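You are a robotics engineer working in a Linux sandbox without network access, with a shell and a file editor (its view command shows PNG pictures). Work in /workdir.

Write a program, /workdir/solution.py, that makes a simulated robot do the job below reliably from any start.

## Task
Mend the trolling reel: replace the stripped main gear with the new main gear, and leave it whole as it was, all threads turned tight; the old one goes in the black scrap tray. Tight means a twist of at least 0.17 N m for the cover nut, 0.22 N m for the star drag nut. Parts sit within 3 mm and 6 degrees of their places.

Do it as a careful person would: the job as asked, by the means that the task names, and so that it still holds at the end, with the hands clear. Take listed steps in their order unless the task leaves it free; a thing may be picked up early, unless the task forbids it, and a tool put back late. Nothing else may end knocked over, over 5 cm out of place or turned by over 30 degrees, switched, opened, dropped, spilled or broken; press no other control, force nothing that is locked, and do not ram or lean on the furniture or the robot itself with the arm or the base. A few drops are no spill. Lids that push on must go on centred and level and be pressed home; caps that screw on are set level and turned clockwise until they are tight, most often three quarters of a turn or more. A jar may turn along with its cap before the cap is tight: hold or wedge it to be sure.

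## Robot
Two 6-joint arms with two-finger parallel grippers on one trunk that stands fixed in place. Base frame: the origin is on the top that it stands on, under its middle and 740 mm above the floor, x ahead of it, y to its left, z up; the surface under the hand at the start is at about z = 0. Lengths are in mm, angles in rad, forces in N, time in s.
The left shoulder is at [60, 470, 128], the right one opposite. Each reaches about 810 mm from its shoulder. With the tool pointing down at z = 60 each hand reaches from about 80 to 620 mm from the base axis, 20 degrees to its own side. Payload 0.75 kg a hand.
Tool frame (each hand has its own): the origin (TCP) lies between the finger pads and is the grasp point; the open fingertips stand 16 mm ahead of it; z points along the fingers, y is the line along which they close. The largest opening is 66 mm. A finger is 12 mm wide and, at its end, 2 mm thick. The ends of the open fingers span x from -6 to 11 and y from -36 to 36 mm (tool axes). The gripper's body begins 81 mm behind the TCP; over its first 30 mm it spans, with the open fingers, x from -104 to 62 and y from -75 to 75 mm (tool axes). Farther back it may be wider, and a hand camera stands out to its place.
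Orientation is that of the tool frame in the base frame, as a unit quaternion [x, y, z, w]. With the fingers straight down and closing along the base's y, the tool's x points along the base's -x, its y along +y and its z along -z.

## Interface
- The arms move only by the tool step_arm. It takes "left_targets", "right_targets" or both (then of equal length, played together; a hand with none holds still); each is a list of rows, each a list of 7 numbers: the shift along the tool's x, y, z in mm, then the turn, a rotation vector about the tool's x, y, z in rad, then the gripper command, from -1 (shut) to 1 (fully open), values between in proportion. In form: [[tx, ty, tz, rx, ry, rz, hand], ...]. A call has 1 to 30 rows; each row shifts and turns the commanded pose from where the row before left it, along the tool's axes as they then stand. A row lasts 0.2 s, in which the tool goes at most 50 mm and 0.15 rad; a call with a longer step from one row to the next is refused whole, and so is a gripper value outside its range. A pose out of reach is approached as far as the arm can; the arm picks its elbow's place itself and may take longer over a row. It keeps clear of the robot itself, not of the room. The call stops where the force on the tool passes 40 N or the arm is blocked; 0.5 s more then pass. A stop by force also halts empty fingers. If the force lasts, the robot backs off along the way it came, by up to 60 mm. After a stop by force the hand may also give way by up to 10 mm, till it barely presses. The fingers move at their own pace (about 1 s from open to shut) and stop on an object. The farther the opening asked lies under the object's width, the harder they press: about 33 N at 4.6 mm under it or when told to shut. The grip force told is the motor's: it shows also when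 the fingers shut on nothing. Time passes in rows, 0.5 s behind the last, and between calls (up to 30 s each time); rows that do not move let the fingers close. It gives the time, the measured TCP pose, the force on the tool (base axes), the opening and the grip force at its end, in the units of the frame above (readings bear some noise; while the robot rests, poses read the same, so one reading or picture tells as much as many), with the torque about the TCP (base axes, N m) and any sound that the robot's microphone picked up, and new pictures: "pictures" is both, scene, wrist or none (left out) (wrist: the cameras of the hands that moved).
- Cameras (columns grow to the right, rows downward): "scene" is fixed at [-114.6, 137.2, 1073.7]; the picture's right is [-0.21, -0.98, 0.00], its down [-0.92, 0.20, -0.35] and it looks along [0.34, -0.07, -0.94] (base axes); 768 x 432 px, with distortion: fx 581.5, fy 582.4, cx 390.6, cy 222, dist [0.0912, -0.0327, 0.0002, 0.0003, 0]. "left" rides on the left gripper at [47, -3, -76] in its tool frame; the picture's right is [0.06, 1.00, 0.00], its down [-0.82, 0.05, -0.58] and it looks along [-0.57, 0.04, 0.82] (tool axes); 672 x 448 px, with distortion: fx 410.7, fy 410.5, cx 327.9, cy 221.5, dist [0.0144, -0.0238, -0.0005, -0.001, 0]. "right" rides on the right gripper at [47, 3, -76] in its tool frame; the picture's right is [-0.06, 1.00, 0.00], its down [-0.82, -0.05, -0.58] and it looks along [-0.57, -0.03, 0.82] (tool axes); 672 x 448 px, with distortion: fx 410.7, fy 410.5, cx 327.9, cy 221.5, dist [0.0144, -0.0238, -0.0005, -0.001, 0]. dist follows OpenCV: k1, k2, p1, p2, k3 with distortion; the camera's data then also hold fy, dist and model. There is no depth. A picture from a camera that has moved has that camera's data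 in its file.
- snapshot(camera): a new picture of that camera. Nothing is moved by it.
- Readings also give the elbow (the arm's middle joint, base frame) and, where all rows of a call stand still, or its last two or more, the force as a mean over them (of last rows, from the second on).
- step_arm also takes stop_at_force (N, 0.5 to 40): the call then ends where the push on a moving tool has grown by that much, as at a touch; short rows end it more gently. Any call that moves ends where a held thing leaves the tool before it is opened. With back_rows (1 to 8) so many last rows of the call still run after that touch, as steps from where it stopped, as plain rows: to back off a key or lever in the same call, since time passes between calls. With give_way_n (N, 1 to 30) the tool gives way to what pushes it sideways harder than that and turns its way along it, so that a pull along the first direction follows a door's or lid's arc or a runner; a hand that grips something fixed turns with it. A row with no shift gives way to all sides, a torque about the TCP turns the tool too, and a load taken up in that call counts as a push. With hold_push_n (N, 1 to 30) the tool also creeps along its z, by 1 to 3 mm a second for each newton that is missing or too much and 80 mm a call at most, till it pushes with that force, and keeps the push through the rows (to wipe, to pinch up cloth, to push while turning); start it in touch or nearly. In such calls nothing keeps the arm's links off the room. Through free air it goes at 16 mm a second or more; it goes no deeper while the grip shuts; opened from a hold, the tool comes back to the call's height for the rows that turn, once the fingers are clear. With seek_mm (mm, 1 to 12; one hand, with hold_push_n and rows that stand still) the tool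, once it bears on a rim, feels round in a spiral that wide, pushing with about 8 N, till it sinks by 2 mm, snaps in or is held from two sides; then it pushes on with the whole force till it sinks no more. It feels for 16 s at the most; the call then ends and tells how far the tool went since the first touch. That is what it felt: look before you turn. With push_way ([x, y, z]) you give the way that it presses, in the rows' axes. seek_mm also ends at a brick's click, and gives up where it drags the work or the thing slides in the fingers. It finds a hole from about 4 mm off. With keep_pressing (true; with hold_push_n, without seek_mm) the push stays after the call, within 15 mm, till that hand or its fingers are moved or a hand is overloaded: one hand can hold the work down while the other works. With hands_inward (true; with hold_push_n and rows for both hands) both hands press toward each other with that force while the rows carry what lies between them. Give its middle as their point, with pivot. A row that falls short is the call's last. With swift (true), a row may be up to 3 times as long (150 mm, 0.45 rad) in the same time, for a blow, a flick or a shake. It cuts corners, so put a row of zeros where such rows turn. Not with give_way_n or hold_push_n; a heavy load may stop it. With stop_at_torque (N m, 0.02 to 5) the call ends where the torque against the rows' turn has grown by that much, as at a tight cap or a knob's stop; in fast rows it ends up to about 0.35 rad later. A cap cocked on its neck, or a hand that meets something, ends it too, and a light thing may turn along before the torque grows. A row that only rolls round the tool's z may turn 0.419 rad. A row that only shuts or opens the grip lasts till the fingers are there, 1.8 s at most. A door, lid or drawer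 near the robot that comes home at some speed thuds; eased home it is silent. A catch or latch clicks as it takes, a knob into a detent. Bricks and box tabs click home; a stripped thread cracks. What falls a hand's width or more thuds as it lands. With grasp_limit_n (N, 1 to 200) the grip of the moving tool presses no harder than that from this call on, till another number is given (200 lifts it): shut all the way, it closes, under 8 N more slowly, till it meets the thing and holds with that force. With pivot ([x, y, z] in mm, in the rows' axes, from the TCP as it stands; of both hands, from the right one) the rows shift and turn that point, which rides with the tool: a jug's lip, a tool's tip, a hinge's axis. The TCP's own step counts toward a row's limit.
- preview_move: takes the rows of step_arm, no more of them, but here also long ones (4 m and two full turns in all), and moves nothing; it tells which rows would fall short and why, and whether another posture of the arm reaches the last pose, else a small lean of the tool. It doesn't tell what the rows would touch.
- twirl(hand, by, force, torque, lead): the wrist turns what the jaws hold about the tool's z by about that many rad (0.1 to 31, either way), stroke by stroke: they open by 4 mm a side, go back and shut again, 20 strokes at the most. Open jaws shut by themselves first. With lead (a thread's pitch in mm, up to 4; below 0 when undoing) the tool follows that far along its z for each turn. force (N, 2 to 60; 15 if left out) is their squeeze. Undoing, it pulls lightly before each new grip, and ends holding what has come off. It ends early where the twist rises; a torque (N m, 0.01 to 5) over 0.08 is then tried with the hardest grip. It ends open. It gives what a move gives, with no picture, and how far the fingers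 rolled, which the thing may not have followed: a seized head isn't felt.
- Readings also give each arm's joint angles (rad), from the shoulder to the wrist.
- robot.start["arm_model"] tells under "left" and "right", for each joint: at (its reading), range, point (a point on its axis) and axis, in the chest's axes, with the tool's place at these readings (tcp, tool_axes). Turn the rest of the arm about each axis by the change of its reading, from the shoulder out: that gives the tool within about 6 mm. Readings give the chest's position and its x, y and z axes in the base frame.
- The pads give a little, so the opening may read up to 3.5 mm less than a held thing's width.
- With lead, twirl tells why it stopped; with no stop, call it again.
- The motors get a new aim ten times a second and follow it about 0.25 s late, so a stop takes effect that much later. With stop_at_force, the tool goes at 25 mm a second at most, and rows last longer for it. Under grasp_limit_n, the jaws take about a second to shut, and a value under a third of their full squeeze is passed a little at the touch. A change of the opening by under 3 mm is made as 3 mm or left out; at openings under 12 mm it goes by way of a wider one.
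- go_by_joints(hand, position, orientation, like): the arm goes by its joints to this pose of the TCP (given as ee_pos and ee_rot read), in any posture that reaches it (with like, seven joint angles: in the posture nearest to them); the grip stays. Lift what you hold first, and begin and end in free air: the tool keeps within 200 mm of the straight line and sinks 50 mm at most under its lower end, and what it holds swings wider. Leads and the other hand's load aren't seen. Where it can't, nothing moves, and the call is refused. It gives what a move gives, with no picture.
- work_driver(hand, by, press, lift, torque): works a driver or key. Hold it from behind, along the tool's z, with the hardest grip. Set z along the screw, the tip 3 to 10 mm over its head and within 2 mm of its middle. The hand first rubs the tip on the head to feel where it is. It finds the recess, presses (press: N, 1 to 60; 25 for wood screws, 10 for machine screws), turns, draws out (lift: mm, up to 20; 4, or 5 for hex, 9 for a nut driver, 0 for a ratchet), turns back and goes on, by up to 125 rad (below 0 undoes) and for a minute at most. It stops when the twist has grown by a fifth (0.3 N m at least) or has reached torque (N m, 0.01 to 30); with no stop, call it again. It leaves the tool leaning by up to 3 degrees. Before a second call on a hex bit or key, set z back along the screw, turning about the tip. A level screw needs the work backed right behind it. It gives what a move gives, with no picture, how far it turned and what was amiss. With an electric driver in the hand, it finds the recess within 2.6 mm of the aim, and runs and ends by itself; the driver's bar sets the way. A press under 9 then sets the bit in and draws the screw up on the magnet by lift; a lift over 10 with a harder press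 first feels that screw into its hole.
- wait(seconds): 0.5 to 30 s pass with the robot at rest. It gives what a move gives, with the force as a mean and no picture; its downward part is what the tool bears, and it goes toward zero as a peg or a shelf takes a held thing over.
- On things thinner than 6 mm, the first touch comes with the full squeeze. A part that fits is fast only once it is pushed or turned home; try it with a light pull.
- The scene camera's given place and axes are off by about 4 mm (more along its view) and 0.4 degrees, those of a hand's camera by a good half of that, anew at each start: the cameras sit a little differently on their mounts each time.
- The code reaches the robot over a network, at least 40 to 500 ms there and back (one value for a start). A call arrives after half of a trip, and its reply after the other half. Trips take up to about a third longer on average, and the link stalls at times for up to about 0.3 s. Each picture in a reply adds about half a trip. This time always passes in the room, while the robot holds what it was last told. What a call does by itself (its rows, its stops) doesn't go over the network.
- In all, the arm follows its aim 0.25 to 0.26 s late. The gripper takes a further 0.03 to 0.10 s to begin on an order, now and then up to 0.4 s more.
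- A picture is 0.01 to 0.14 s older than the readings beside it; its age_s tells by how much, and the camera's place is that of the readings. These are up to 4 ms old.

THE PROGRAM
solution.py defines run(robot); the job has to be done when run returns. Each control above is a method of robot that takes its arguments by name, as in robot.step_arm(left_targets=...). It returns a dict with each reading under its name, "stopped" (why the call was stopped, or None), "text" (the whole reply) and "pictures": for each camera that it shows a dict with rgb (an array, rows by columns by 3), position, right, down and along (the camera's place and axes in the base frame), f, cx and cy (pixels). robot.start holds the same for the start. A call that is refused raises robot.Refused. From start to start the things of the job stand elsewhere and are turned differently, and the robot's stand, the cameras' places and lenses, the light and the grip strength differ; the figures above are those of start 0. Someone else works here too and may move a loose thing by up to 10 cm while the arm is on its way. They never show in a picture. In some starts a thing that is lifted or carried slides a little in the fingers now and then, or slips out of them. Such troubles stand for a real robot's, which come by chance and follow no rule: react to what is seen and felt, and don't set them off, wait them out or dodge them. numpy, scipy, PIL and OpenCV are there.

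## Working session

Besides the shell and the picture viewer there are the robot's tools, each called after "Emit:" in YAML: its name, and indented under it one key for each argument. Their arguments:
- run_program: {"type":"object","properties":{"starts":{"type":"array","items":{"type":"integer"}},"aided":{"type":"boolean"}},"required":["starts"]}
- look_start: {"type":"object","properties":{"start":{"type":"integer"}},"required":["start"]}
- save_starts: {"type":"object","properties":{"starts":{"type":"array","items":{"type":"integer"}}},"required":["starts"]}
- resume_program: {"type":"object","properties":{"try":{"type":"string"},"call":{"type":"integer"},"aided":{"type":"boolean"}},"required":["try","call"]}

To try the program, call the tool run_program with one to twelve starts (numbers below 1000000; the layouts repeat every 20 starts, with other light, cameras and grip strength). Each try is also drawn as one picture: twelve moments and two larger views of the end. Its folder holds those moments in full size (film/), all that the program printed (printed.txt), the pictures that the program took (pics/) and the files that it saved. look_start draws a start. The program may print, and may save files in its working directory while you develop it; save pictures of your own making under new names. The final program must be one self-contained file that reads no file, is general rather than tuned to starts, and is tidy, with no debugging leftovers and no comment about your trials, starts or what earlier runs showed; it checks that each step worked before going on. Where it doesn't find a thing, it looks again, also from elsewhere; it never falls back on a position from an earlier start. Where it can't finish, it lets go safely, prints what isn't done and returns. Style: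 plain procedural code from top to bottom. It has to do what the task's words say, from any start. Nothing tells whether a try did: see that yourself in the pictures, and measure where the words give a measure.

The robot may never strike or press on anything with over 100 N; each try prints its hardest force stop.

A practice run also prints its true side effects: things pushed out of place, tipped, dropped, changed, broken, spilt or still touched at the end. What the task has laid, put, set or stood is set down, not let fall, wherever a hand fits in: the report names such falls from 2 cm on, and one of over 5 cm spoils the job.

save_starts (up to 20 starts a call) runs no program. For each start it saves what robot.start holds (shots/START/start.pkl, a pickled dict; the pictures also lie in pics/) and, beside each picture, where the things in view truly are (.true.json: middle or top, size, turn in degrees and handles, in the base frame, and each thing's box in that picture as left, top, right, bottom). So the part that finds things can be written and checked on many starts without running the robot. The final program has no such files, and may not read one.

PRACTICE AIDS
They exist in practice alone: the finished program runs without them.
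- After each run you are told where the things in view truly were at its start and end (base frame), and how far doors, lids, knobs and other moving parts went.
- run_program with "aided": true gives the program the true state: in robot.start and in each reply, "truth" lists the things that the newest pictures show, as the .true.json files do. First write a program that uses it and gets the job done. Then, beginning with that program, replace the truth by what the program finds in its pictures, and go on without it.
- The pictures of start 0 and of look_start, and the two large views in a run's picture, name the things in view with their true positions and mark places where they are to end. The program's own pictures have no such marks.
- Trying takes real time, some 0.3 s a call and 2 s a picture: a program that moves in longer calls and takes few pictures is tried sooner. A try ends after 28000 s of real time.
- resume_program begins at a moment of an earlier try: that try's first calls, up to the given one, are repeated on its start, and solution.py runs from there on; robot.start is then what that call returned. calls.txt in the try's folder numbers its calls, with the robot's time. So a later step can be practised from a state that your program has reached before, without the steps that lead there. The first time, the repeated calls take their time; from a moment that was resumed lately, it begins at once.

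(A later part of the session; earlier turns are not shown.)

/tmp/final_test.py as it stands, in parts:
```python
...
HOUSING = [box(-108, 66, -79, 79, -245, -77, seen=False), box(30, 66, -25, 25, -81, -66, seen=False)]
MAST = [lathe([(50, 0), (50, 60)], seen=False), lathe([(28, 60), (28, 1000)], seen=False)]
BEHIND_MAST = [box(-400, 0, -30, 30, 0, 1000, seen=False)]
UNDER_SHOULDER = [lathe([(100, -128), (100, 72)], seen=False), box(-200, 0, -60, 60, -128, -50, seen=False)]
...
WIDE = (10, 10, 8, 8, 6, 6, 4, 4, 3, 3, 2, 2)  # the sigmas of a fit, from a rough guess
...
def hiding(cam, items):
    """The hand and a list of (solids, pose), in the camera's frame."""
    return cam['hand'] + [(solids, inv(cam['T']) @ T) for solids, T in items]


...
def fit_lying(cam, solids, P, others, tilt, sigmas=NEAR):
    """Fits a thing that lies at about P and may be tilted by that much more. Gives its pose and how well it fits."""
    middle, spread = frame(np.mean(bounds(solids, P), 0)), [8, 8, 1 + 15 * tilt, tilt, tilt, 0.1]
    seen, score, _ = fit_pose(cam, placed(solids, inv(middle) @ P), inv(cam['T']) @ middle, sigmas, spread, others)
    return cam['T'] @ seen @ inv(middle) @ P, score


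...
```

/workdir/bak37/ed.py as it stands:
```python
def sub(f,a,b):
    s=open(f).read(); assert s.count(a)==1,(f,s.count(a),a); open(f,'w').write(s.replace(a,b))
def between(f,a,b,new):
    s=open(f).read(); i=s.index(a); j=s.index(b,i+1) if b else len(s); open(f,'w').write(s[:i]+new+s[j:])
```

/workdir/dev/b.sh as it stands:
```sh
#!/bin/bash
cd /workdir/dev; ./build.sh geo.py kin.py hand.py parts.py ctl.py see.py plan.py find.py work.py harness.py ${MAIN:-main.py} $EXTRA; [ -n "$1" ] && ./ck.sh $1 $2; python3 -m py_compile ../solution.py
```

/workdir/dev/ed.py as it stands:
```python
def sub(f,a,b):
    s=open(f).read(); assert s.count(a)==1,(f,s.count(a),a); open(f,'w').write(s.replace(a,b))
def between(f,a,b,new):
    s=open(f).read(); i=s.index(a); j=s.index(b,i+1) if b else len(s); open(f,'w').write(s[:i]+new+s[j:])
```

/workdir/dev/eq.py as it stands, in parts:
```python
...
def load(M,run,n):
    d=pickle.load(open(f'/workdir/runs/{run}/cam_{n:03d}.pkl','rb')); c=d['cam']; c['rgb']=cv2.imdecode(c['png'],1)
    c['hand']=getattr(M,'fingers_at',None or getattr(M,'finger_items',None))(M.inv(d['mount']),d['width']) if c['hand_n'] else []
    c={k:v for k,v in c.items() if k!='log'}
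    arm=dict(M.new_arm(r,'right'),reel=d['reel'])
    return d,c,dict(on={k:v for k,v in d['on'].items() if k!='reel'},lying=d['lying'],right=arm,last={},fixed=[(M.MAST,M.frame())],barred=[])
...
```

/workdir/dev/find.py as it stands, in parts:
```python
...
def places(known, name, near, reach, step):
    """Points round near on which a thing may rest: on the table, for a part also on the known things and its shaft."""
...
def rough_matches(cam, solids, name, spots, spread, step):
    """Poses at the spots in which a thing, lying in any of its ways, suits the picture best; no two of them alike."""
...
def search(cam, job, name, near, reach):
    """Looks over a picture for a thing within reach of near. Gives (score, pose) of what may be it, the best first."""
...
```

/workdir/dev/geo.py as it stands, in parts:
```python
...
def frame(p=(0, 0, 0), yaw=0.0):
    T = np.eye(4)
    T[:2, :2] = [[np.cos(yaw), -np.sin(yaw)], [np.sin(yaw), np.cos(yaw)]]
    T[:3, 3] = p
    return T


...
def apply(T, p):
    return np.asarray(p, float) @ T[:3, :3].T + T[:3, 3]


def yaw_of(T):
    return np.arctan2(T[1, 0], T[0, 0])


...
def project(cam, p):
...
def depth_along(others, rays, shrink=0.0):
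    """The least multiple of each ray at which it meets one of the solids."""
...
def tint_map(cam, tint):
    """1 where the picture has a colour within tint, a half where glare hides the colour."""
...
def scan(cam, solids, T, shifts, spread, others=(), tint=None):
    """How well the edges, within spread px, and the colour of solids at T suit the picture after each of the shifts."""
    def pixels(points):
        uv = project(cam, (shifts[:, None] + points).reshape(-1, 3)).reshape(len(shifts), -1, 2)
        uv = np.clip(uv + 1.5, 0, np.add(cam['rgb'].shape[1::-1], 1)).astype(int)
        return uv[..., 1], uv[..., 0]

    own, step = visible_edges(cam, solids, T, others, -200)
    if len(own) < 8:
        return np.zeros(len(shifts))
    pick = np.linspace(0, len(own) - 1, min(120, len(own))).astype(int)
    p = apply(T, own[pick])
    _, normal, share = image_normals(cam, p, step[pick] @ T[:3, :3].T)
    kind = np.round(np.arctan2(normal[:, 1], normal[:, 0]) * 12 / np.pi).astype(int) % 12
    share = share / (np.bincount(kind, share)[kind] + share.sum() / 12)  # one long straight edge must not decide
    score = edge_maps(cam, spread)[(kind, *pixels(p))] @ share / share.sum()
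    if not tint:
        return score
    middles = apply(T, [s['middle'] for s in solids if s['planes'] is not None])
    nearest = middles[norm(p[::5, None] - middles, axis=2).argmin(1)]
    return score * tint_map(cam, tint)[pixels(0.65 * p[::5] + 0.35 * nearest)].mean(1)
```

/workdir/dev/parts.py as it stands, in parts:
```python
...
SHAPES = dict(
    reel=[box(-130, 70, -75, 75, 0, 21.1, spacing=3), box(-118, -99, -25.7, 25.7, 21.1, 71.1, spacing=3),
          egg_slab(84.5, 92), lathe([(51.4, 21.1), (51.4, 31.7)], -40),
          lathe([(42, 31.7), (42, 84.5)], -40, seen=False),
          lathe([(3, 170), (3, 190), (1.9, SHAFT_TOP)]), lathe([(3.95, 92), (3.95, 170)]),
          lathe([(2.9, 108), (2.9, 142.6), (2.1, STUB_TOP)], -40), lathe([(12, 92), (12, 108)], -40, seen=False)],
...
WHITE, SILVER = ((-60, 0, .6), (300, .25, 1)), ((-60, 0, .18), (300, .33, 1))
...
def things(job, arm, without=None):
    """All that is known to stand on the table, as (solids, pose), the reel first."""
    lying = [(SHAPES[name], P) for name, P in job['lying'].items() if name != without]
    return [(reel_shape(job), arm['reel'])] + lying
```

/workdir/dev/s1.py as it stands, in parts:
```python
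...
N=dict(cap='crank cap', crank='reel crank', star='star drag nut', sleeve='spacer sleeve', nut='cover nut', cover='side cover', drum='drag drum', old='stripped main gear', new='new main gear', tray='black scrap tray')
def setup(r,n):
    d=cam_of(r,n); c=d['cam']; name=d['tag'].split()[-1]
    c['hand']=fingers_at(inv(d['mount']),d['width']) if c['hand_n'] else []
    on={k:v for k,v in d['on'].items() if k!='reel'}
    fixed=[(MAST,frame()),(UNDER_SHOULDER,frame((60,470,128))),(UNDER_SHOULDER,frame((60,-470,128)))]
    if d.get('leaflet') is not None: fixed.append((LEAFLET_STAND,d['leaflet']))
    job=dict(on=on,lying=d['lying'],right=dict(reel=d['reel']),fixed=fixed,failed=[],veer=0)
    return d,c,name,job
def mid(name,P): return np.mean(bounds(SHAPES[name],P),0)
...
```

```bash
cd /workdir/dev; cat s5.py s6.py; grep -a -h "\] search" ../runs/03[4-9]*/log.txt ../runs/04*/log.txt | awk '{print $3}' | sort | uniq -c
```

```text
from s1 import *
import see
see.dbg=print; see.tr=lambda *a:None; see.NAMES=N
ims=[]
for a in sys.argv[1:]:
    r,n=a.split(':'); d,c,name,job=setup(r,n); t=d['truths'][N[name]]
    f=search(c,job,name,d['near'],d['reach']); view=inv(c['T'])
    print(a,t['centre'],t['yaw'],t['tilt'],d['truths']['black scrap tray']['centre'],job['lying']['tray'][:3,3],*['%.2f %s %s;'%(s,mid(name,P).round(),P[2,:3].round(2)) for s,P in f[:4]])
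    ims.append(overlay(c,[(SHAPES[name],view@f[0][1]),(SHAPES['tray'],view@job['lying']['tray']),(reel_shape(job),view@job['right']['reel'])],1.2,others=c['hand']))
mont(ims,'/workdir/v/a.png',2)
# nut way-up and heights in all saved close looks
from f6 import *
import see; see.dbg=lambda *a:None
from s1 import setup
import multiprocessing as mp
def one(a):
    r,n,name,tilt=a; d=cam_of(r,n); c=d['cam']; P=c['T']@c['show'][0][1]
    c['hand']=fingers_at(inv(d['mount']),d['width'])
    job=dict(on={k:v for k,v in d['on'].items() if k!='reel'},lying=d['lying'],right=dict(reel=d['reel']))
    low=bounds(SHAPES[name],P)[0][2]; air=in_the_air(job,SHAPES[name],P)
    if name=='nut' and abs(P[2,2])>0.9:
        return r,n,name,tilt,low,air,P[2,2],refit(job,job['right'],c,name,P,6)[0],refit(job,job['right'],c,name,turned_over(name,P),6)[0]
    return r,n,name,tilt,low,air
L=[(r,n,name,t['tilt']) for r,n,name,d,t in samples(['033','034','035','036'],list(N))]
out=mp.Pool(2).map(one,L,8)
for k in N:
    z=np.sort([o[4] for o in out if o[2]==k]); print(k,len(z),z[:3].round(),np.percentile(z,[5,50,95]).round(1),z[-6:].round(),[o[:2] for o in out if o[2]==k and o[5]])
nut=[o for o in out if len(o)>6]
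ok=np.array([o[7:] for o in nut if (o[3]<90)==(o[6]>0)]); print('right way',len(ok),np.sort(ok[:,1]-ok[:,0])[-8:].round(2),np.sort(ok[:,0])[:5].round(2))
print([(o[0],o[1],round(o[7],2),round(o[8],2)) for o in nut if (o[3]<90)!=(o[6]>0)])
     78 cap
    682 cover
    391 crank
     45 drum
    251 leaflet
    212 new
    812 nut
    186 old
     76 reel
     27 sleeve
     96 star
    147 tray
```

```bash
cd /workdir/dev; export OMP_NUM_THREADS=1; cat > h3.py <<'E'
from s1 import *
import os,re,geo,see,multiprocessing as mp
scanA=geo.scan
def scanB(cam, solids, T, shifts, spread, others=(), tint=None):
    score=scanA(cam,solids,T,shifts,spread,others)
    if not tint or not score.any(): return score
    inner = apply(T, np.vstack([0.65 * s['points'] + 0.35 * s['middle'] for s in solids if s['planes'] is not None]))
    inner = inner[np.linspace(0, len(inner) - 1, 25).astype(int)]
    inner = inner[depth_along(others, inner) > 0.95]
    if not len(inner): return 0*score
    uv = project(cam, (shifts[:, None] + inner).reshape(-1, 3)).reshape(len(shifts), -1, 2)
    uv = np.clip(uv + 1.5, 0, np.add(cam['rgb'].shape[1::-1], 1)).astype(int)
    return score*tint_map(cam,tint)[uv[...,1],uv[...,0]].mean(1)
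def one(a):
    r,n,nm=a
    try: d,c,name,job=setup(r,n)
    except Exception as e: return None
    t=d['truths'].get(N[name])
    if t is None or 'near' not in d: return None
    out=[]
    if nm!=name: job=dict(job,lying={k:v for k,v in job['lying'].items() if k!=nm})
    for f in (scanA,scanB):
        find.scan=f
        F=search(c,job,nm,d['near'],d['reach'])
        at=[(s,P) for s,P in F if norm(mid(nm,P)-t['centre'])<20]; other=[s for s,P in F if norm(mid(nm,P)-t['centre'])>=20]
        s,P=max(at,key=first,default=(0,frame()))
        out+=[s,max(other,default=0),abs(np.degrees(np.arccos(min(1,P[2,2])))-t['tilt'])]
    return r,n,name,nm,d['reach'],*out
if __name__=='__main__':
    L=[]; rng=np.random.default_rng(0)
    for rd in sorted(glob.glob('/workdir/runs/0[3-4]*')):
        r=os.path.basename(rd)
        if int(r[:3])<33 or not os.path.exists(rd+'/log.txt'): continue
        cnt={}
        for n,name in re.findall(r'\[(\d+)\] search (\w+)',open(rd+'/log.txt').read()):
            cnt[name]=cnt.get(name,0)+1
            if name in ('reel','leaflet') or cnt[name]>(2 if name in('tray','new') else 4): continue
            L.append((r,n,name))
            if name=='new' and cnt[name]==2: L.append((r,n,'old'))
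            if name=='old': L.append((r,n,'new'))
    print(len(L),flush=True)
    out=[o for o in mp.Pool(2).map(one,L,4) if o]
    pickle.dump(out,open('/tmp/h3.pkl','wb'))
E
time timeout 3000 python3 h3.py
```

```text
500
Still running in the background as job /tmp/bash_jobs.1000/52ab187b7efa (pid 15689).
```

```bash
cd /workdir/dev; python3 - <<'E'
import pickle,numpy as np,collections
np.set_printoptions(precision=2,suppress=True,linewidth=200)
O=pickle.load(open('/tmp/h3.pkl','rb')); G=collections.defaultdict(list)
for o in O: G[o[2],o[3],'close' if o[4]==50 else 'scene' if o[4]>300 else 'far'].append(o[5:])
for k in sorted(G):
    a=np.array(G[k]); seen=np.maximum(a[:,0],a[:,3])>0.12; b=a[seen]
    if k[0]!=k[1]: print(k,len(a),'A at',np.sort(a[:,0])[-6:],'B at',np.sort(a[:,3])[-6:]); continue
    if not len(b): continue
    print(k,len(a),len(b),'A',np.percentile(b[:,0],[0,20,50]),'other',np.percentile(a[:,1],[80,100]),'wins',(b[:,0]>b[:,1]).sum(),'tiltok',(b[:,2]<25).sum(),'| B',np.percentile(b[:,3],[0,20,50]),'other',np.percentile(a[:,4],[80,100]),'wins',(b[:,3]>b[:,4]).sum(),'tiltok',(b[:,5]<25).sum())
E
```

```text
('cap', 'cap', 'close') 16 11 A [0.24 0.28 0.32] other [0.03 0.23] wins 11 tiltok 9 | B [0.31 0.34 0.38] other [0.   0.23] wins 11 tiltok 8
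('cap', 'cap', 'far') 14 7 A [0.26 0.32 0.36] other [0.07 0.25] wins 7 tiltok 6 | B [0.32 0.34 0.36] other [0.07 0.25] wins 7 tiltok 5
('cover', 'cover', 'close') 22 17 A [0.13 0.35 0.44] other [0.17 0.22] wins 17 tiltok 17 | B [0.12 0.39 0.45] other [0.15 0.23] wins 16 tiltok 16
('cover', 'cover', 'far') 20 12 A [0.15 0.17 0.45] other [0.18 0.2 ] wins 10 tiltok 11 | B [0.13 0.17 0.44] other [0.18 0.2 ] wins 10 tiltok 11
('crank', 'crank', 'close') 32 15 A [0.32 0.42 0.47] other [0.21 0.26] wins 15 tiltok 15 | B [0.32 0.42 0.47] other [0.2  0.24] wins 15 tiltok 15
('crank', 'crank', 'far') 30 14 A [0.23 0.41 0.51] other [0.2  0.29] wins 13 tiltok 14 | B [0.23 0.42 0.51] other [0.17 0.29] wins 13 tiltok 14
('drum', 'drum', 'close') 18 14 A [0.42 0.49 0.52] other [0.18 0.55] wins 14 tiltok 11 | B [0.4  0.53 0.61] other [0.08 0.63] wins 14 tiltok 11
('drum', 'drum', 'far') 18 14 A [0.33 0.49 0.55] other [0.1 0.6] wins 14 tiltok 11 | B [0.35 0.56 0.65] other [0.08 0.66] wins 14 tiltok 11
('new', 'new', 'close') 21 19 A [0.21 0.38 0.39] other [0.23 0.29] wins 18 tiltok 17 | B [0.19 0.47 0.52] other [0.18 0.25] wins 18 tiltok 17
('new', 'new', 'scene') 21 19 A [0.   0.48 0.54] other [0.18 0.45] wins 17 tiltok 18 | B [0.32 0.47 0.56] other [0.2  0.45] wins 18 tiltok 19
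('new', 'old', 'close') 21 A at [0.31 0.32 0.32 0.33 0.33 0.33] B at [0.04 0.05 0.06 0.06 0.07 0.07]
('nut', 'nut', 'close') 35 24 A [0.29 0.33 0.41] other [0.21 0.29] wins 24 tiltok 24 | B [0.29 0.34 0.41] other [0.21 0.3 ] wins 24 tiltok 24
('nut', 'nut', 'far') 27 19 A [0.24 0.3  0.46] other [0.3  0.39] wins 19 tiltok 19 | B [0.24 0.3  0.5 ] other [0.31 0.39] wins 18 tiltok 19
('old', 'new', 'close') 19 A at [0.   0.   0.01 0.06 0.09 0.09] B at [0. 0. 0. 0. 0. 0.]
('old', 'new', 'far') 10 A at [0. 0. 0. 0. 0. 0.] B at [0. 0. 0. 0. 0. 0.]
('old', 'old', 'close') 19 19 A [0.1  0.27 0.37] other [0.16 0.24] wins 17 tiltok 15 | B [0.4  0.43 0.45] other [0.19 0.25] wins 19 tiltok 19
('old', 'old', 'far') 10 10 A [0.18 0.21 0.22] other [0.09 0.11] wins 10 tiltok 10 | B [0.2  0.22 0.24] other [0.1  0.16] wins 10 tiltok 10
('sleeve', 'sleeve', 'close') 10 7 A [0.27 0.31 0.34] other [0.03 0.1 ] wins 7 tiltok 7 | B [0.28 0.38 0.4 ] other [0.   0.03] wins 7 tiltok 7
('sleeve', 'sleeve', 'far') 13 5 A [0.16 0.24 0.3 ] other [0.04 0.11] wins 5 tiltok 5 | B [0.11 0.3  0.39] other [0.04 0.11] wins 5 tiltok 5
('star', 'star', 'close') 24 21 A [0.3  0.33 0.37] other [0.06 0.13] wins 21 tiltok 14 | B [0.29 0.39 0.42] other [0.08 0.14] wins 21 tiltok 15
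('star', 'star', 'far') 24 17 A [0.13 0.21 0.36] other [0.09 0.17] wins 17 tiltok 9 | B [0.06 0.2  0.42] other [0.08 0.13] wins 17 tiltok 9
('tray', 'tray', 'close') 37 23 A [0.19 0.27 0.32] other [0.13 0.18] wins 23 tiltok 23 | B [0.19 0.29 0.35] other [0.14 0.18] wins 23 tiltok 23
('tray', 'tray', 'scene') 38 24 A [0.26 0.47 0.51] other [0.38 0.51] wins 23 tiltok 24 | B [0.26 0.46 0.5 ] other [0.29 0.47] wins 24 tiltok 24
```

```bash
cd /workdir/dev; export OMP_NUM_THREADS=1; python3 - <<'E'
from ed import *
between('geo.py',"    middles = apply(T, [s['middle']",None,'''    inner = apply(T, np.vstack([0.65 * s['points'] + 0.35 * s['middle'] for s in solids if s['planes'] is not None]))
    inner = inner[np.linspace(0, len(inner) - 1, 25).astype(int)]
    inner = inner[depth_along(others, inner) > 0.95]
    return score * tint_map(cam, tint)[pixels(inner)].sum(1) / max(len(inner), 1)
''')
sub('geo.py',".reshape(len(shifts), -1, 2)\n        uv = np.clip",".reshape(len(shifts), len(points), 2)\n        uv = np.clip")
E
cat lf2.py; time python3 lf2.py 2>&1 | tail -40
```

```text
from s1 import *
import json
print([x for x in (lambda j: j if isinstance(j,list) else j.get('things', j))(json.load(open(glob.glob('/workdir/shots/0/pics/*scene.true.json')[0]))) if 'leaflet' in x.get('name','')])
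V=[]
for r in '040_start9 040_start7 040_start5 040_start2 040_start18 040_start136 040_start135 037_start138 037_start134 036_start132 036_start131 036_start129 036_start128 036_start127 035_start125 035_start123 035_start122 040_start137'.split():
    d,c,name,job=setup(r,15); t=d['truths'].get('gear change leaflet')
    if t is None: continue
    V.append((c,frame((*t['centre'][:2],0),np.radians(t['yaw']+90))@frame((-96.5,0,0)),[(s,inv(c['T'])@T) for s,T in things(job,job['right'])+job['fixed']]))
print(len(V))
for top in (125,130,135,140,145):
    row=[]
    for h in (260,265,270):
        S=[solid([(x + top/h * z, y, z) for x in (0, 1) for y in (-210, 210) for z in (0, h)], 6)]
        sc=[];e=[]
        for c,P,o in V:
            Q,fit=fit_lying(c,S,P,o,0.005,WIDE); sc.append(fit*scan(c,S,inv(c['T'])@Q,np.zeros((1,3)),2,o,WHITE)[0]); e.append(Q[0,3]-P[0,3])
        row.append('%.3f %5.1f %4.1f'%(np.mean(sc),np.mean(e),np.std(e)))
    print(top,*row,sep=' | ')
[{'name': 'gear change leaflet', 'centre': [523.0, -143.0, 133.0], 'size': [420.0, 193.0, 265.0], 'yaw': -87.0, 'tilt': 0, 'foot_top_z': [0.0, 265.0], 'box': [343, -3, 568, 156]}]
18
125 | 0.244  14.5  8.1 | 0.297  12.9  8.2 | 0.300  10.2  8.2
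130 | 0.289  13.3  7.7 | 0.306  10.2  8.1 | 0.326   7.2  7.3
135 | 0.307  10.8  7.9 | 0.333   7.1  7.4 | 0.353   4.9  6.8
140 | 0.334   7.4  7.6 | 0.351   4.6  6.7 | 0.356   3.2  6.9
145 | 0.347   4.5  7.0 | 0.365   2.9  6.7 | 0.368   1.7  7.2
real	0m11.009s
user	0m10.444s
sys	0m0.558s
```

```bash
cd /workdir/dev; export OMP_NUM_THREADS=1; cat > lf3.py <<'E'
from s1 import *
import os,re,multiprocessing as mp,importlib.util
spec=importlib.util.spec_from_file_location('g0','/workdir/bak43/geo.py'); g0=importlib.util.module_from_spec(spec); spec.loader.exec_module(g0)
import geo
def one(a):
    r,n=a; d,c,name,job=setup(r,n); t=d['truths'].get('gear change leaflet'); job['fixed']=job['fixed'][:3]; out=[]
    if c['rgb'].shape[1]!=768: return None
    blank=cv2.morphologyEx(c['rgb'],cv2.MORPH_CLOSE,np.ones((15,15)))
    for f in (g0.scan,geo.scan):
        find.scan=f
        F=search(dict(c,rgb=blank),job,'leaflet',d['near'],d['reach'])
        out.append('%.2f %s'%(F[0][0],(apply(F[0][1],(96.5,0,0))[:2]-(t['centre'][:2] if t else 0)).round()))
    return r,*out
L=[]
for rd in sorted(glob.glob('/workdir/runs/0[3-4]*')):
    r=os.path.basename(rd)
    if int(r[:3])<35 or not os.path.exists(rd+'/log.txt'): continue
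    L+=[(r,n) for n in re.findall(r'\[(\d+)\] search leaflet',open(rd+'/log.txt').read())[:1]]
for o in mp.Pool(2).map(one,L):
    if o: print(*o,sep=' | ')
E
time python3 lf3.py
```

```text
035_start121 | 0.66 [-1.  2.] | 0.66 [-1.  2.]
035_start122 | 0.41 [4. 7.] | 0.43 [4. 7.]
035_start123 | 0.55 [  9. -10.] | 0.67 [  9. -10.]
035_start124 | 0.60 [16. -5.] | 0.60 [16. -5.]
035_start125 | 0.61 [12. -7.] | 0.61 [12. -7.]
035_start126 | 0.34 [ 9. -2.] | 0.34 [ 9. -2.]
036_start127 | 0.55 [13.  3.] | 0.55 [13.  3.]
036_start128 | 0.51 [ 1. 10.] | 0.53 [ 1. 10.]
036_start129 | 0.46 [6. 6.] | 0.48 [6. 6.]
036_start130 | 0.35 [10.  0.] | 0.36 [10.  0.]
036_start131 | 0.51 [-2. -1.] | 0.54 [-2. -1.]
036_start132 | 0.67 [-1.  3.] | 0.67 [-1.  3.]
037_start133 | 0.52 [-2.  6.] | 0.52 [-2.  6.]
037_start134 | 0.57 [2. 5.] | 0.59 [2. 5.]
037_start135 | 0.42 [1. 4.] | 0.46 [1. 4.]
037_start136 | 0.37 [-7.  0.] | 0.37 [-7.  0.]
037_start137 | 0.32 [ 22. -13.] | 0.33 [ 21. -12.]
037_start138 | 0.47 [5. 1.] | 0.47 [5. 1.]
040_start10 | 0.39 [-7. -3.] | 0.09 [ -74. -247.]
040_start13 | 0.22 [ 7. -5.] | 0.19 [ 7. -5.]
040_start135 | 0.42 [0. 4.] | 0.46 [1. 4.]
040_start136 | 0.37 [-7.  1.] | 0.37 [-7.  1.]
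040_start137 | 0.33 [ 22. -13.] | 0.33 [ 21. -12.]
040_start18 | 0.63 [-11.  -0.] | 0.63 [-11.  -0.]
040_start19 | 0.38 [ -2. -13.] | 0.31 [ -2. -13.]
040_start2 | 0.42 [ 2. -3.] | 0.43 [ 2. -3.]
040_start3 | 0.33 [18.  8.] | 0.33 [18.  8.]
040_start5 | 0.68 [ 5. -1.] | 0.68 [ 5. -1.]
040_start7 | 0.57 [0. 1.] | 0.57 [0. 1.]
040_start9 | 0.48 [10.  6.] | 0.53 [10.  7.]
043_start139 | 0.41 [7. 1.] | 0.50 [8. 0.]
043_start140 | 0.44 [ 7. -3.] | 0.44 [ 7. -3.]
043_start141 | 0.37 [6. 3.] | 0.40 [8. 4.]
043_start142 | 0.37 [-8.  2.] | 0.40 [-8.  2.]
043_start143 | 0.20 [-3. -8.] | 0.18 [-2. -6.]
043_start144 | 0.42 [ 5. -1.] | 0.44 [ 5. -1.]
real	0m37.135s
user	1m5.050s
sys	0m1.267s
```

```bash
cd /workdir/dev; export OMP_NUM_THREADS=1; python3 vw.py 040_start10:15 040_start13:15 043_start143:15 040_start19:15 -o -c 2 -s 0.9
```

```text
Traceback (most recent call last):
  File "/workdir/dev/vw.py", line 16, in <module>
    d=cam_of(r,n); c=d['cam']; items=[]
  File "/workdir/dev/vw.py", line 8, in cam_of
    d=pickle.load(open(f'{rundir(r)}/cam_{int(n):03d}.pkl','rb'))
                  ~~~~^^^^^^^^^^^^^^^^^^^^^^^^^^^^^^^^^^^^^^^^^^
FileNotFoundError: [Errno 2] No such file or directory: '/workdir/runs/040_start19/cam_015.pkl'
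```

View /workdir/v/a.png

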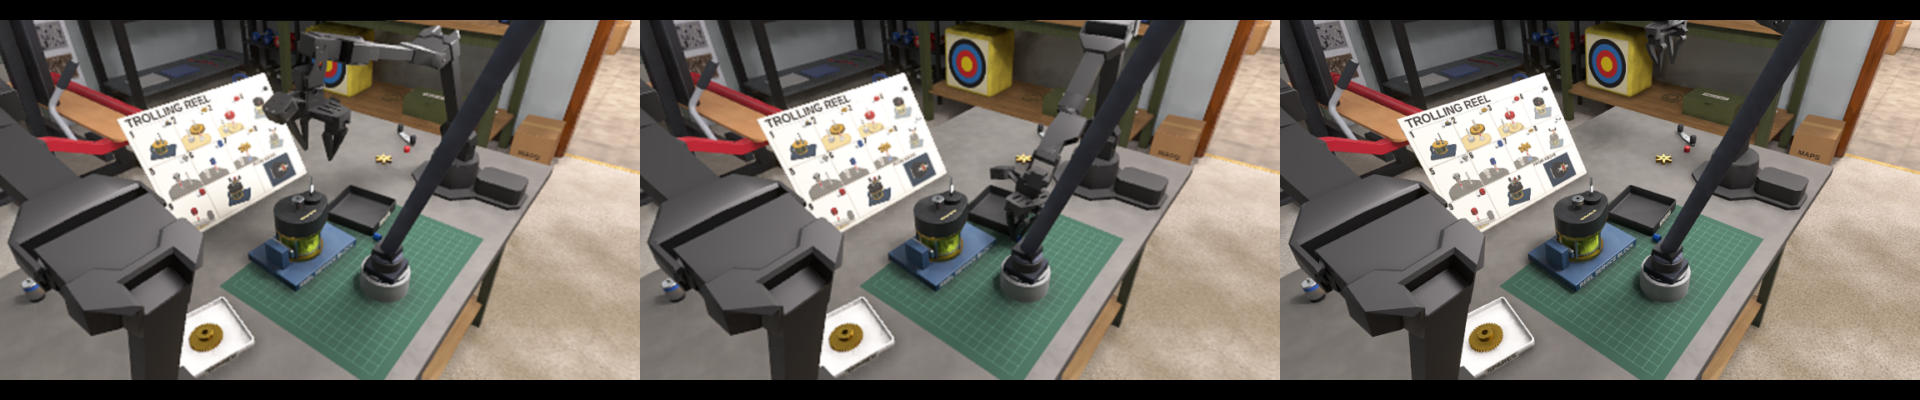

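```bash
cd /workdir/dev; export OMP_NUM_THREADS=1; python3 vw.py 040_start10:15 040_start13:15 043_start143:15 -o -c 2 -s 0.9
```

```text
(no output)
```

View /workdir/v/a.png

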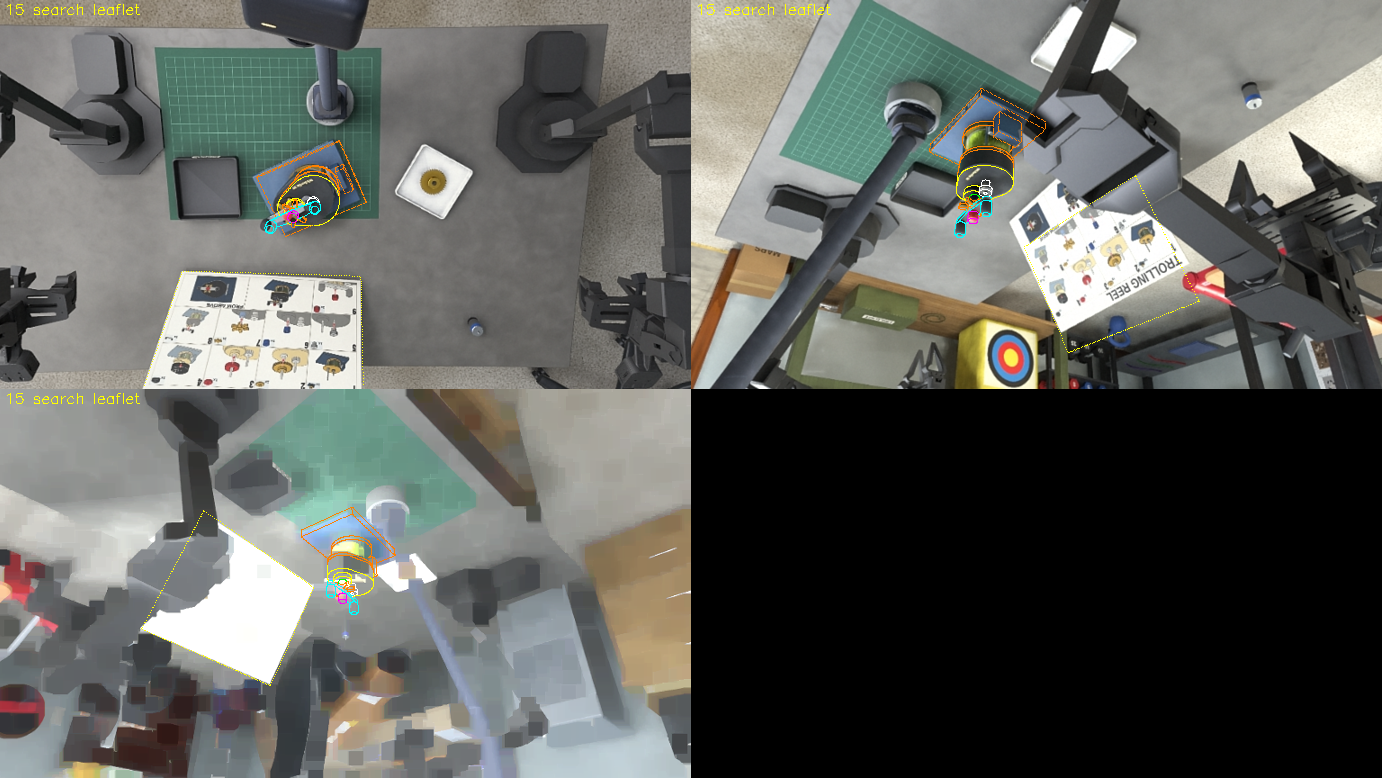

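```bash
cd /workdir/dev; export OMP_NUM_THREADS=1; python3 - <<'E'
from ed import *
between('geo.py',"    inner = apply(T, np.vstack([0.65",None,'''    inner = np.vstack([0.65 * points + 0.35 * s['middle'] for s in solids if s['planes'] is not None
                       for points in (s['points'], s['edges'][::12, :3])])
    inner = apply(T, inner[np.linspace(0, len(inner) - 1, 25).astype(int)])
    inner = inner[depth_along(others, inner) > 0.95]
    return score * tint_map(cam, tint)[pixels(inner)].sum(1) / max(len(inner), 1)
''')
E
python3 lf3.py | awk -F'|' '{split($2,a," "); split($3,b," "); if (b[1]<0.35 || b[1]<a[1]-0.03) print}'; sed -e 's/for f in (scanA,scanB)/for f in (scanA,)/' -e "s/if name in ('reel','leaflet') or/if name not in ('new','old','cap','sleeve') or/" -e 's#/tmp/h3.pkl#/tmp/h4.pkl#' h3.py > h4.py; time python3 h4.py; python3 - <<'E'
import pickle,numpy as np,collections
np.set_printoptions(precision=2,suppress=True,linewidth=200)
O=pickle.load(open('/tmp/h4.pkl','rb')); G=collections.defaultdict(list)
for o in O: G[o[2],o[3],'close' if o[4]==50 else 'scene' if o[4]>300 else 'far'].append(o[5:])
for k in sorted(G):
    a=np.array(G[k]); b=a[a[:,0]>0.12]
    if k[0]!=k[1]: print(k,len(a),'at',np.sort(a[:,0])[-6:]); continue
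    if not len(b): continue
    print(k,len(a),len(b),'A',np.percentile(b[:,0],[0,20,50]),'other',np.percentile(a[:,1],[80,100]),'wins',(b[:,0]>b[:,1]).sum(),'tiltok',(b[:,2]<25).sum())
E
```

```text
035_start126 | 0.34 [ 9. -2.] | 0.34 [ 9. -2.]
036_start130 | 0.35 [10.  0.] | 0.33 [10.  0.]
037_start137 | 0.32 [ 22. -13.] | 0.33 [ 21. -12.]
040_start10 | 0.39 [-7. -3.] | 0.05 [ -71. -237.]
040_start13 | 0.22 [ 7. -5.] | 0.21 [ 8. -6.]
040_start137 | 0.33 [ 22. -13.] | 0.33 [ 21. -12.]
040_start3 | 0.33 [18.  8.] | 0.33 [18.  8.]
043_start143 | 0.20 [-3. -8.] | 0.19 [-2. -6.]
174
('cap', 'cap', 'close') 16 11 A [0.29 0.32 0.37] other [0.01 0.23] wins 11 tiltok 9
('cap', 'cap', 'far') 14 7 A [0.29 0.32 0.36] other [0.07 0.25] wins 7 tiltok 6
('new', 'new', 'close') 21 19 A [0.13 0.46 0.52] other [0.16 0.26] wins 18 tiltok 17
('new', 'new', 'scene') 21 19 A [0.33 0.48 0.56] other [0.2  0.45] wins 19 tiltok 19
('new', 'old', 'close') 21 at [0.03 0.04 0.04 0.04 0.04 0.07]
('old', 'new', 'close') 19 at [0.   0.   0.   0.   0.   0.01]
('old', 'new', 'far') 10 at [0. 0. 0. 0. 0. 0.]
('old', 'old', 'close') 19 19 A [0.38 0.41 0.47] other [0.19 0.25] wins 19 tiltok 19
('old', 'old', 'far') 10 10 A [0.21 0.23 0.24] other [0.11 0.16] wins 10 tiltok 10
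('sleeve', 'sleeve', 'close') 10 7 A [0.26 0.36 0.37] other [0.04 0.06] wins 7 tiltok 7
('sleeve', 'sleeve', 'far') 13 4 A [0.3  0.31 0.32] other [0.05 0.11] wins 4 tiltok 4
real	2m41.283s
user	5m15.544s
sys	0m2.734s
```

```bash
cd /workdir/dev; export OMP_NUM_THREADS=1; cat > lf4.py <<'E'
from s1 import *
d,c,name,job=setup('040_start10',15); t=d['truths'].get('gear change leaflet'); job['fixed']=job['fixed'][:3]
c=dict(c,rgb=cv2.morphologyEx(c['rgb'],cv2.MORPH_CLOSE,np.ones((15,15))))
P=frame((*t['centre'][:2],0),np.radians(t['yaw']+90))@frame((-96.5,0,0)); view=inv(c['T']); S=SHAPES['leaflet']
o=hiding(c,things(job,job['right'])+job['fixed']); Q,fit=fit_lying(c,S,P,o,0.005,WIDE); z=np.zeros((1,3))
print(c['T'][:3,3],fit,scan(c,S,view@Q,z,2,o),scan(c,S,view@Q,z,2,o,WHITE),scan(c,S,view@Q,z,2,(),WHITE))
s=S[0]; inner=np.vstack([0.65*p+0.35*s['middle'] for p in (s['points'],s['edges'][::12,:3])]); inner=apply(view@Q,inner[np.linspace(0,len(inner)-1,25).astype(int)])
uv=project(c,inner); print(np.c_[uv,depth_along(o,inner)].round(1).T); print([c['rgb'][min(int(v),431),int(u)].tolist() for u,v in uv][:8])
pixel=norm(c['T'][:3,3]-d['near'])/c['f']; spots=places([], 'leaflet', d['near'], d['reach'], 8*pixel)
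print([ (apply(P,(96.5,0,0))[:2].round(),np.degrees(yaw_of(P)).round()) for P in rough_matches(c,S,'leaflet',spots,8,8*pixel)], t['centre'])
E
python3 lf4.py
```

```text
[ -65.2   13.3 1105.6] 0.8686301179979539 [0.44] [0.] [0.5]
[[535.4 402.  535.4 402.  560.2 547.2 536.  455.3 508.2 403.  448.4 494.1 405.9 403.8 535.4 545.7 558.4 448.8 501.5 554.8 440.8 486.5 532.5 403.7 405.8]
 [108.4 103.5 108.1 103.2  17.5  64.9 106.   13.4  15.1 103.6 105.4 107.   16.9  63.7 108.3  70.1  23.5  12.9  14.6  16.  104.8 106.5 108.   65.2  18.7]
 [  0.1   0.1   0.1   0.1   0.1   0.1   0.1   0.1   0.1   0.1   0.1   0.1   0.1   0.1   0.1   0.1   0.1   0.1   0.1   0.1   0.1   0.1   0.1   0.1   0.1]]
[[194, 193, 189], [243, 239, 231], [194, 193, 189], [243, 239, 231], [245, 244, 238], [247, 246, 239], [194, 193, 189], [247, 246, 238]]
[(array([ 506., -151.]), np.float64(-3.0)), (array([ 506., -154.]), np.float64(-12.0)), (array([ 506., -163.]), np.float64(6.0)), (array([ 505., -141.]), np.float64(-21.0)), (array([ 456., -160.]), np.float64(15.0)), (array([ 390., -151.]), np.float64(-3.0)), (array([ 520., -145.]), np.float64(-30.0)), (array([ 356., -127.]), np.float64(15.0)), (array([ 423., -413.]), np.float64(6.0)), (array([ 357., -114.]), np.float64(6.0)), (array([ -59., -171.]), np.float64(-12.0)), (array([ 321., -140.]), np.float64(24.0))] [503.0, -148.0, 133.0]
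```

```bash
cd /workdir/dev; export OMP_NUM_THREADS=1; python3 - <<'E'
from ed import *
sub('hand.py',"(28, 1000)]","(28, 600)]"); sub('hand.py',"0, 1000, seen","0, 600, seen")
E
python3 lf3.py | awk -F'|' '{split($2,a," "); split($3,b," "); if (b[1]<0.35 || b[1]<a[1]-0.03) print}'; python3 final.py /tmp/final_test.py; EXTRA=sab.py ./b.sh; tail -3 ../solution.py
```

```text
035_start126 | 0.34 [ 8. -4.] | 0.34 [ 8. -4.]
037_start137 | 0.32 [ 22. -13.] | 0.33 [ 21. -12.]
040_start13 | 0.22 [ 7. -5.] | 0.21 [ 8. -6.]
040_start137 | 0.33 [ 22. -13.] | 0.33 [ 21. -12.]
040_start3 | 0.33 [18.  8.] | 0.33 [18.  8.]
043_start143 | 0.20 [-3. -8.] | 0.19 [-2. -6.]
lines 1888 longest 120 dupes set() unused ['run']
        print('The reel is mended.')
    withdraw(robot, job)
SABOTAGE, VICTIMS = 0.3, ['crank', 'nut', 'old', 'new', 'cap', 'star', 'sleeve', 'drum']
```

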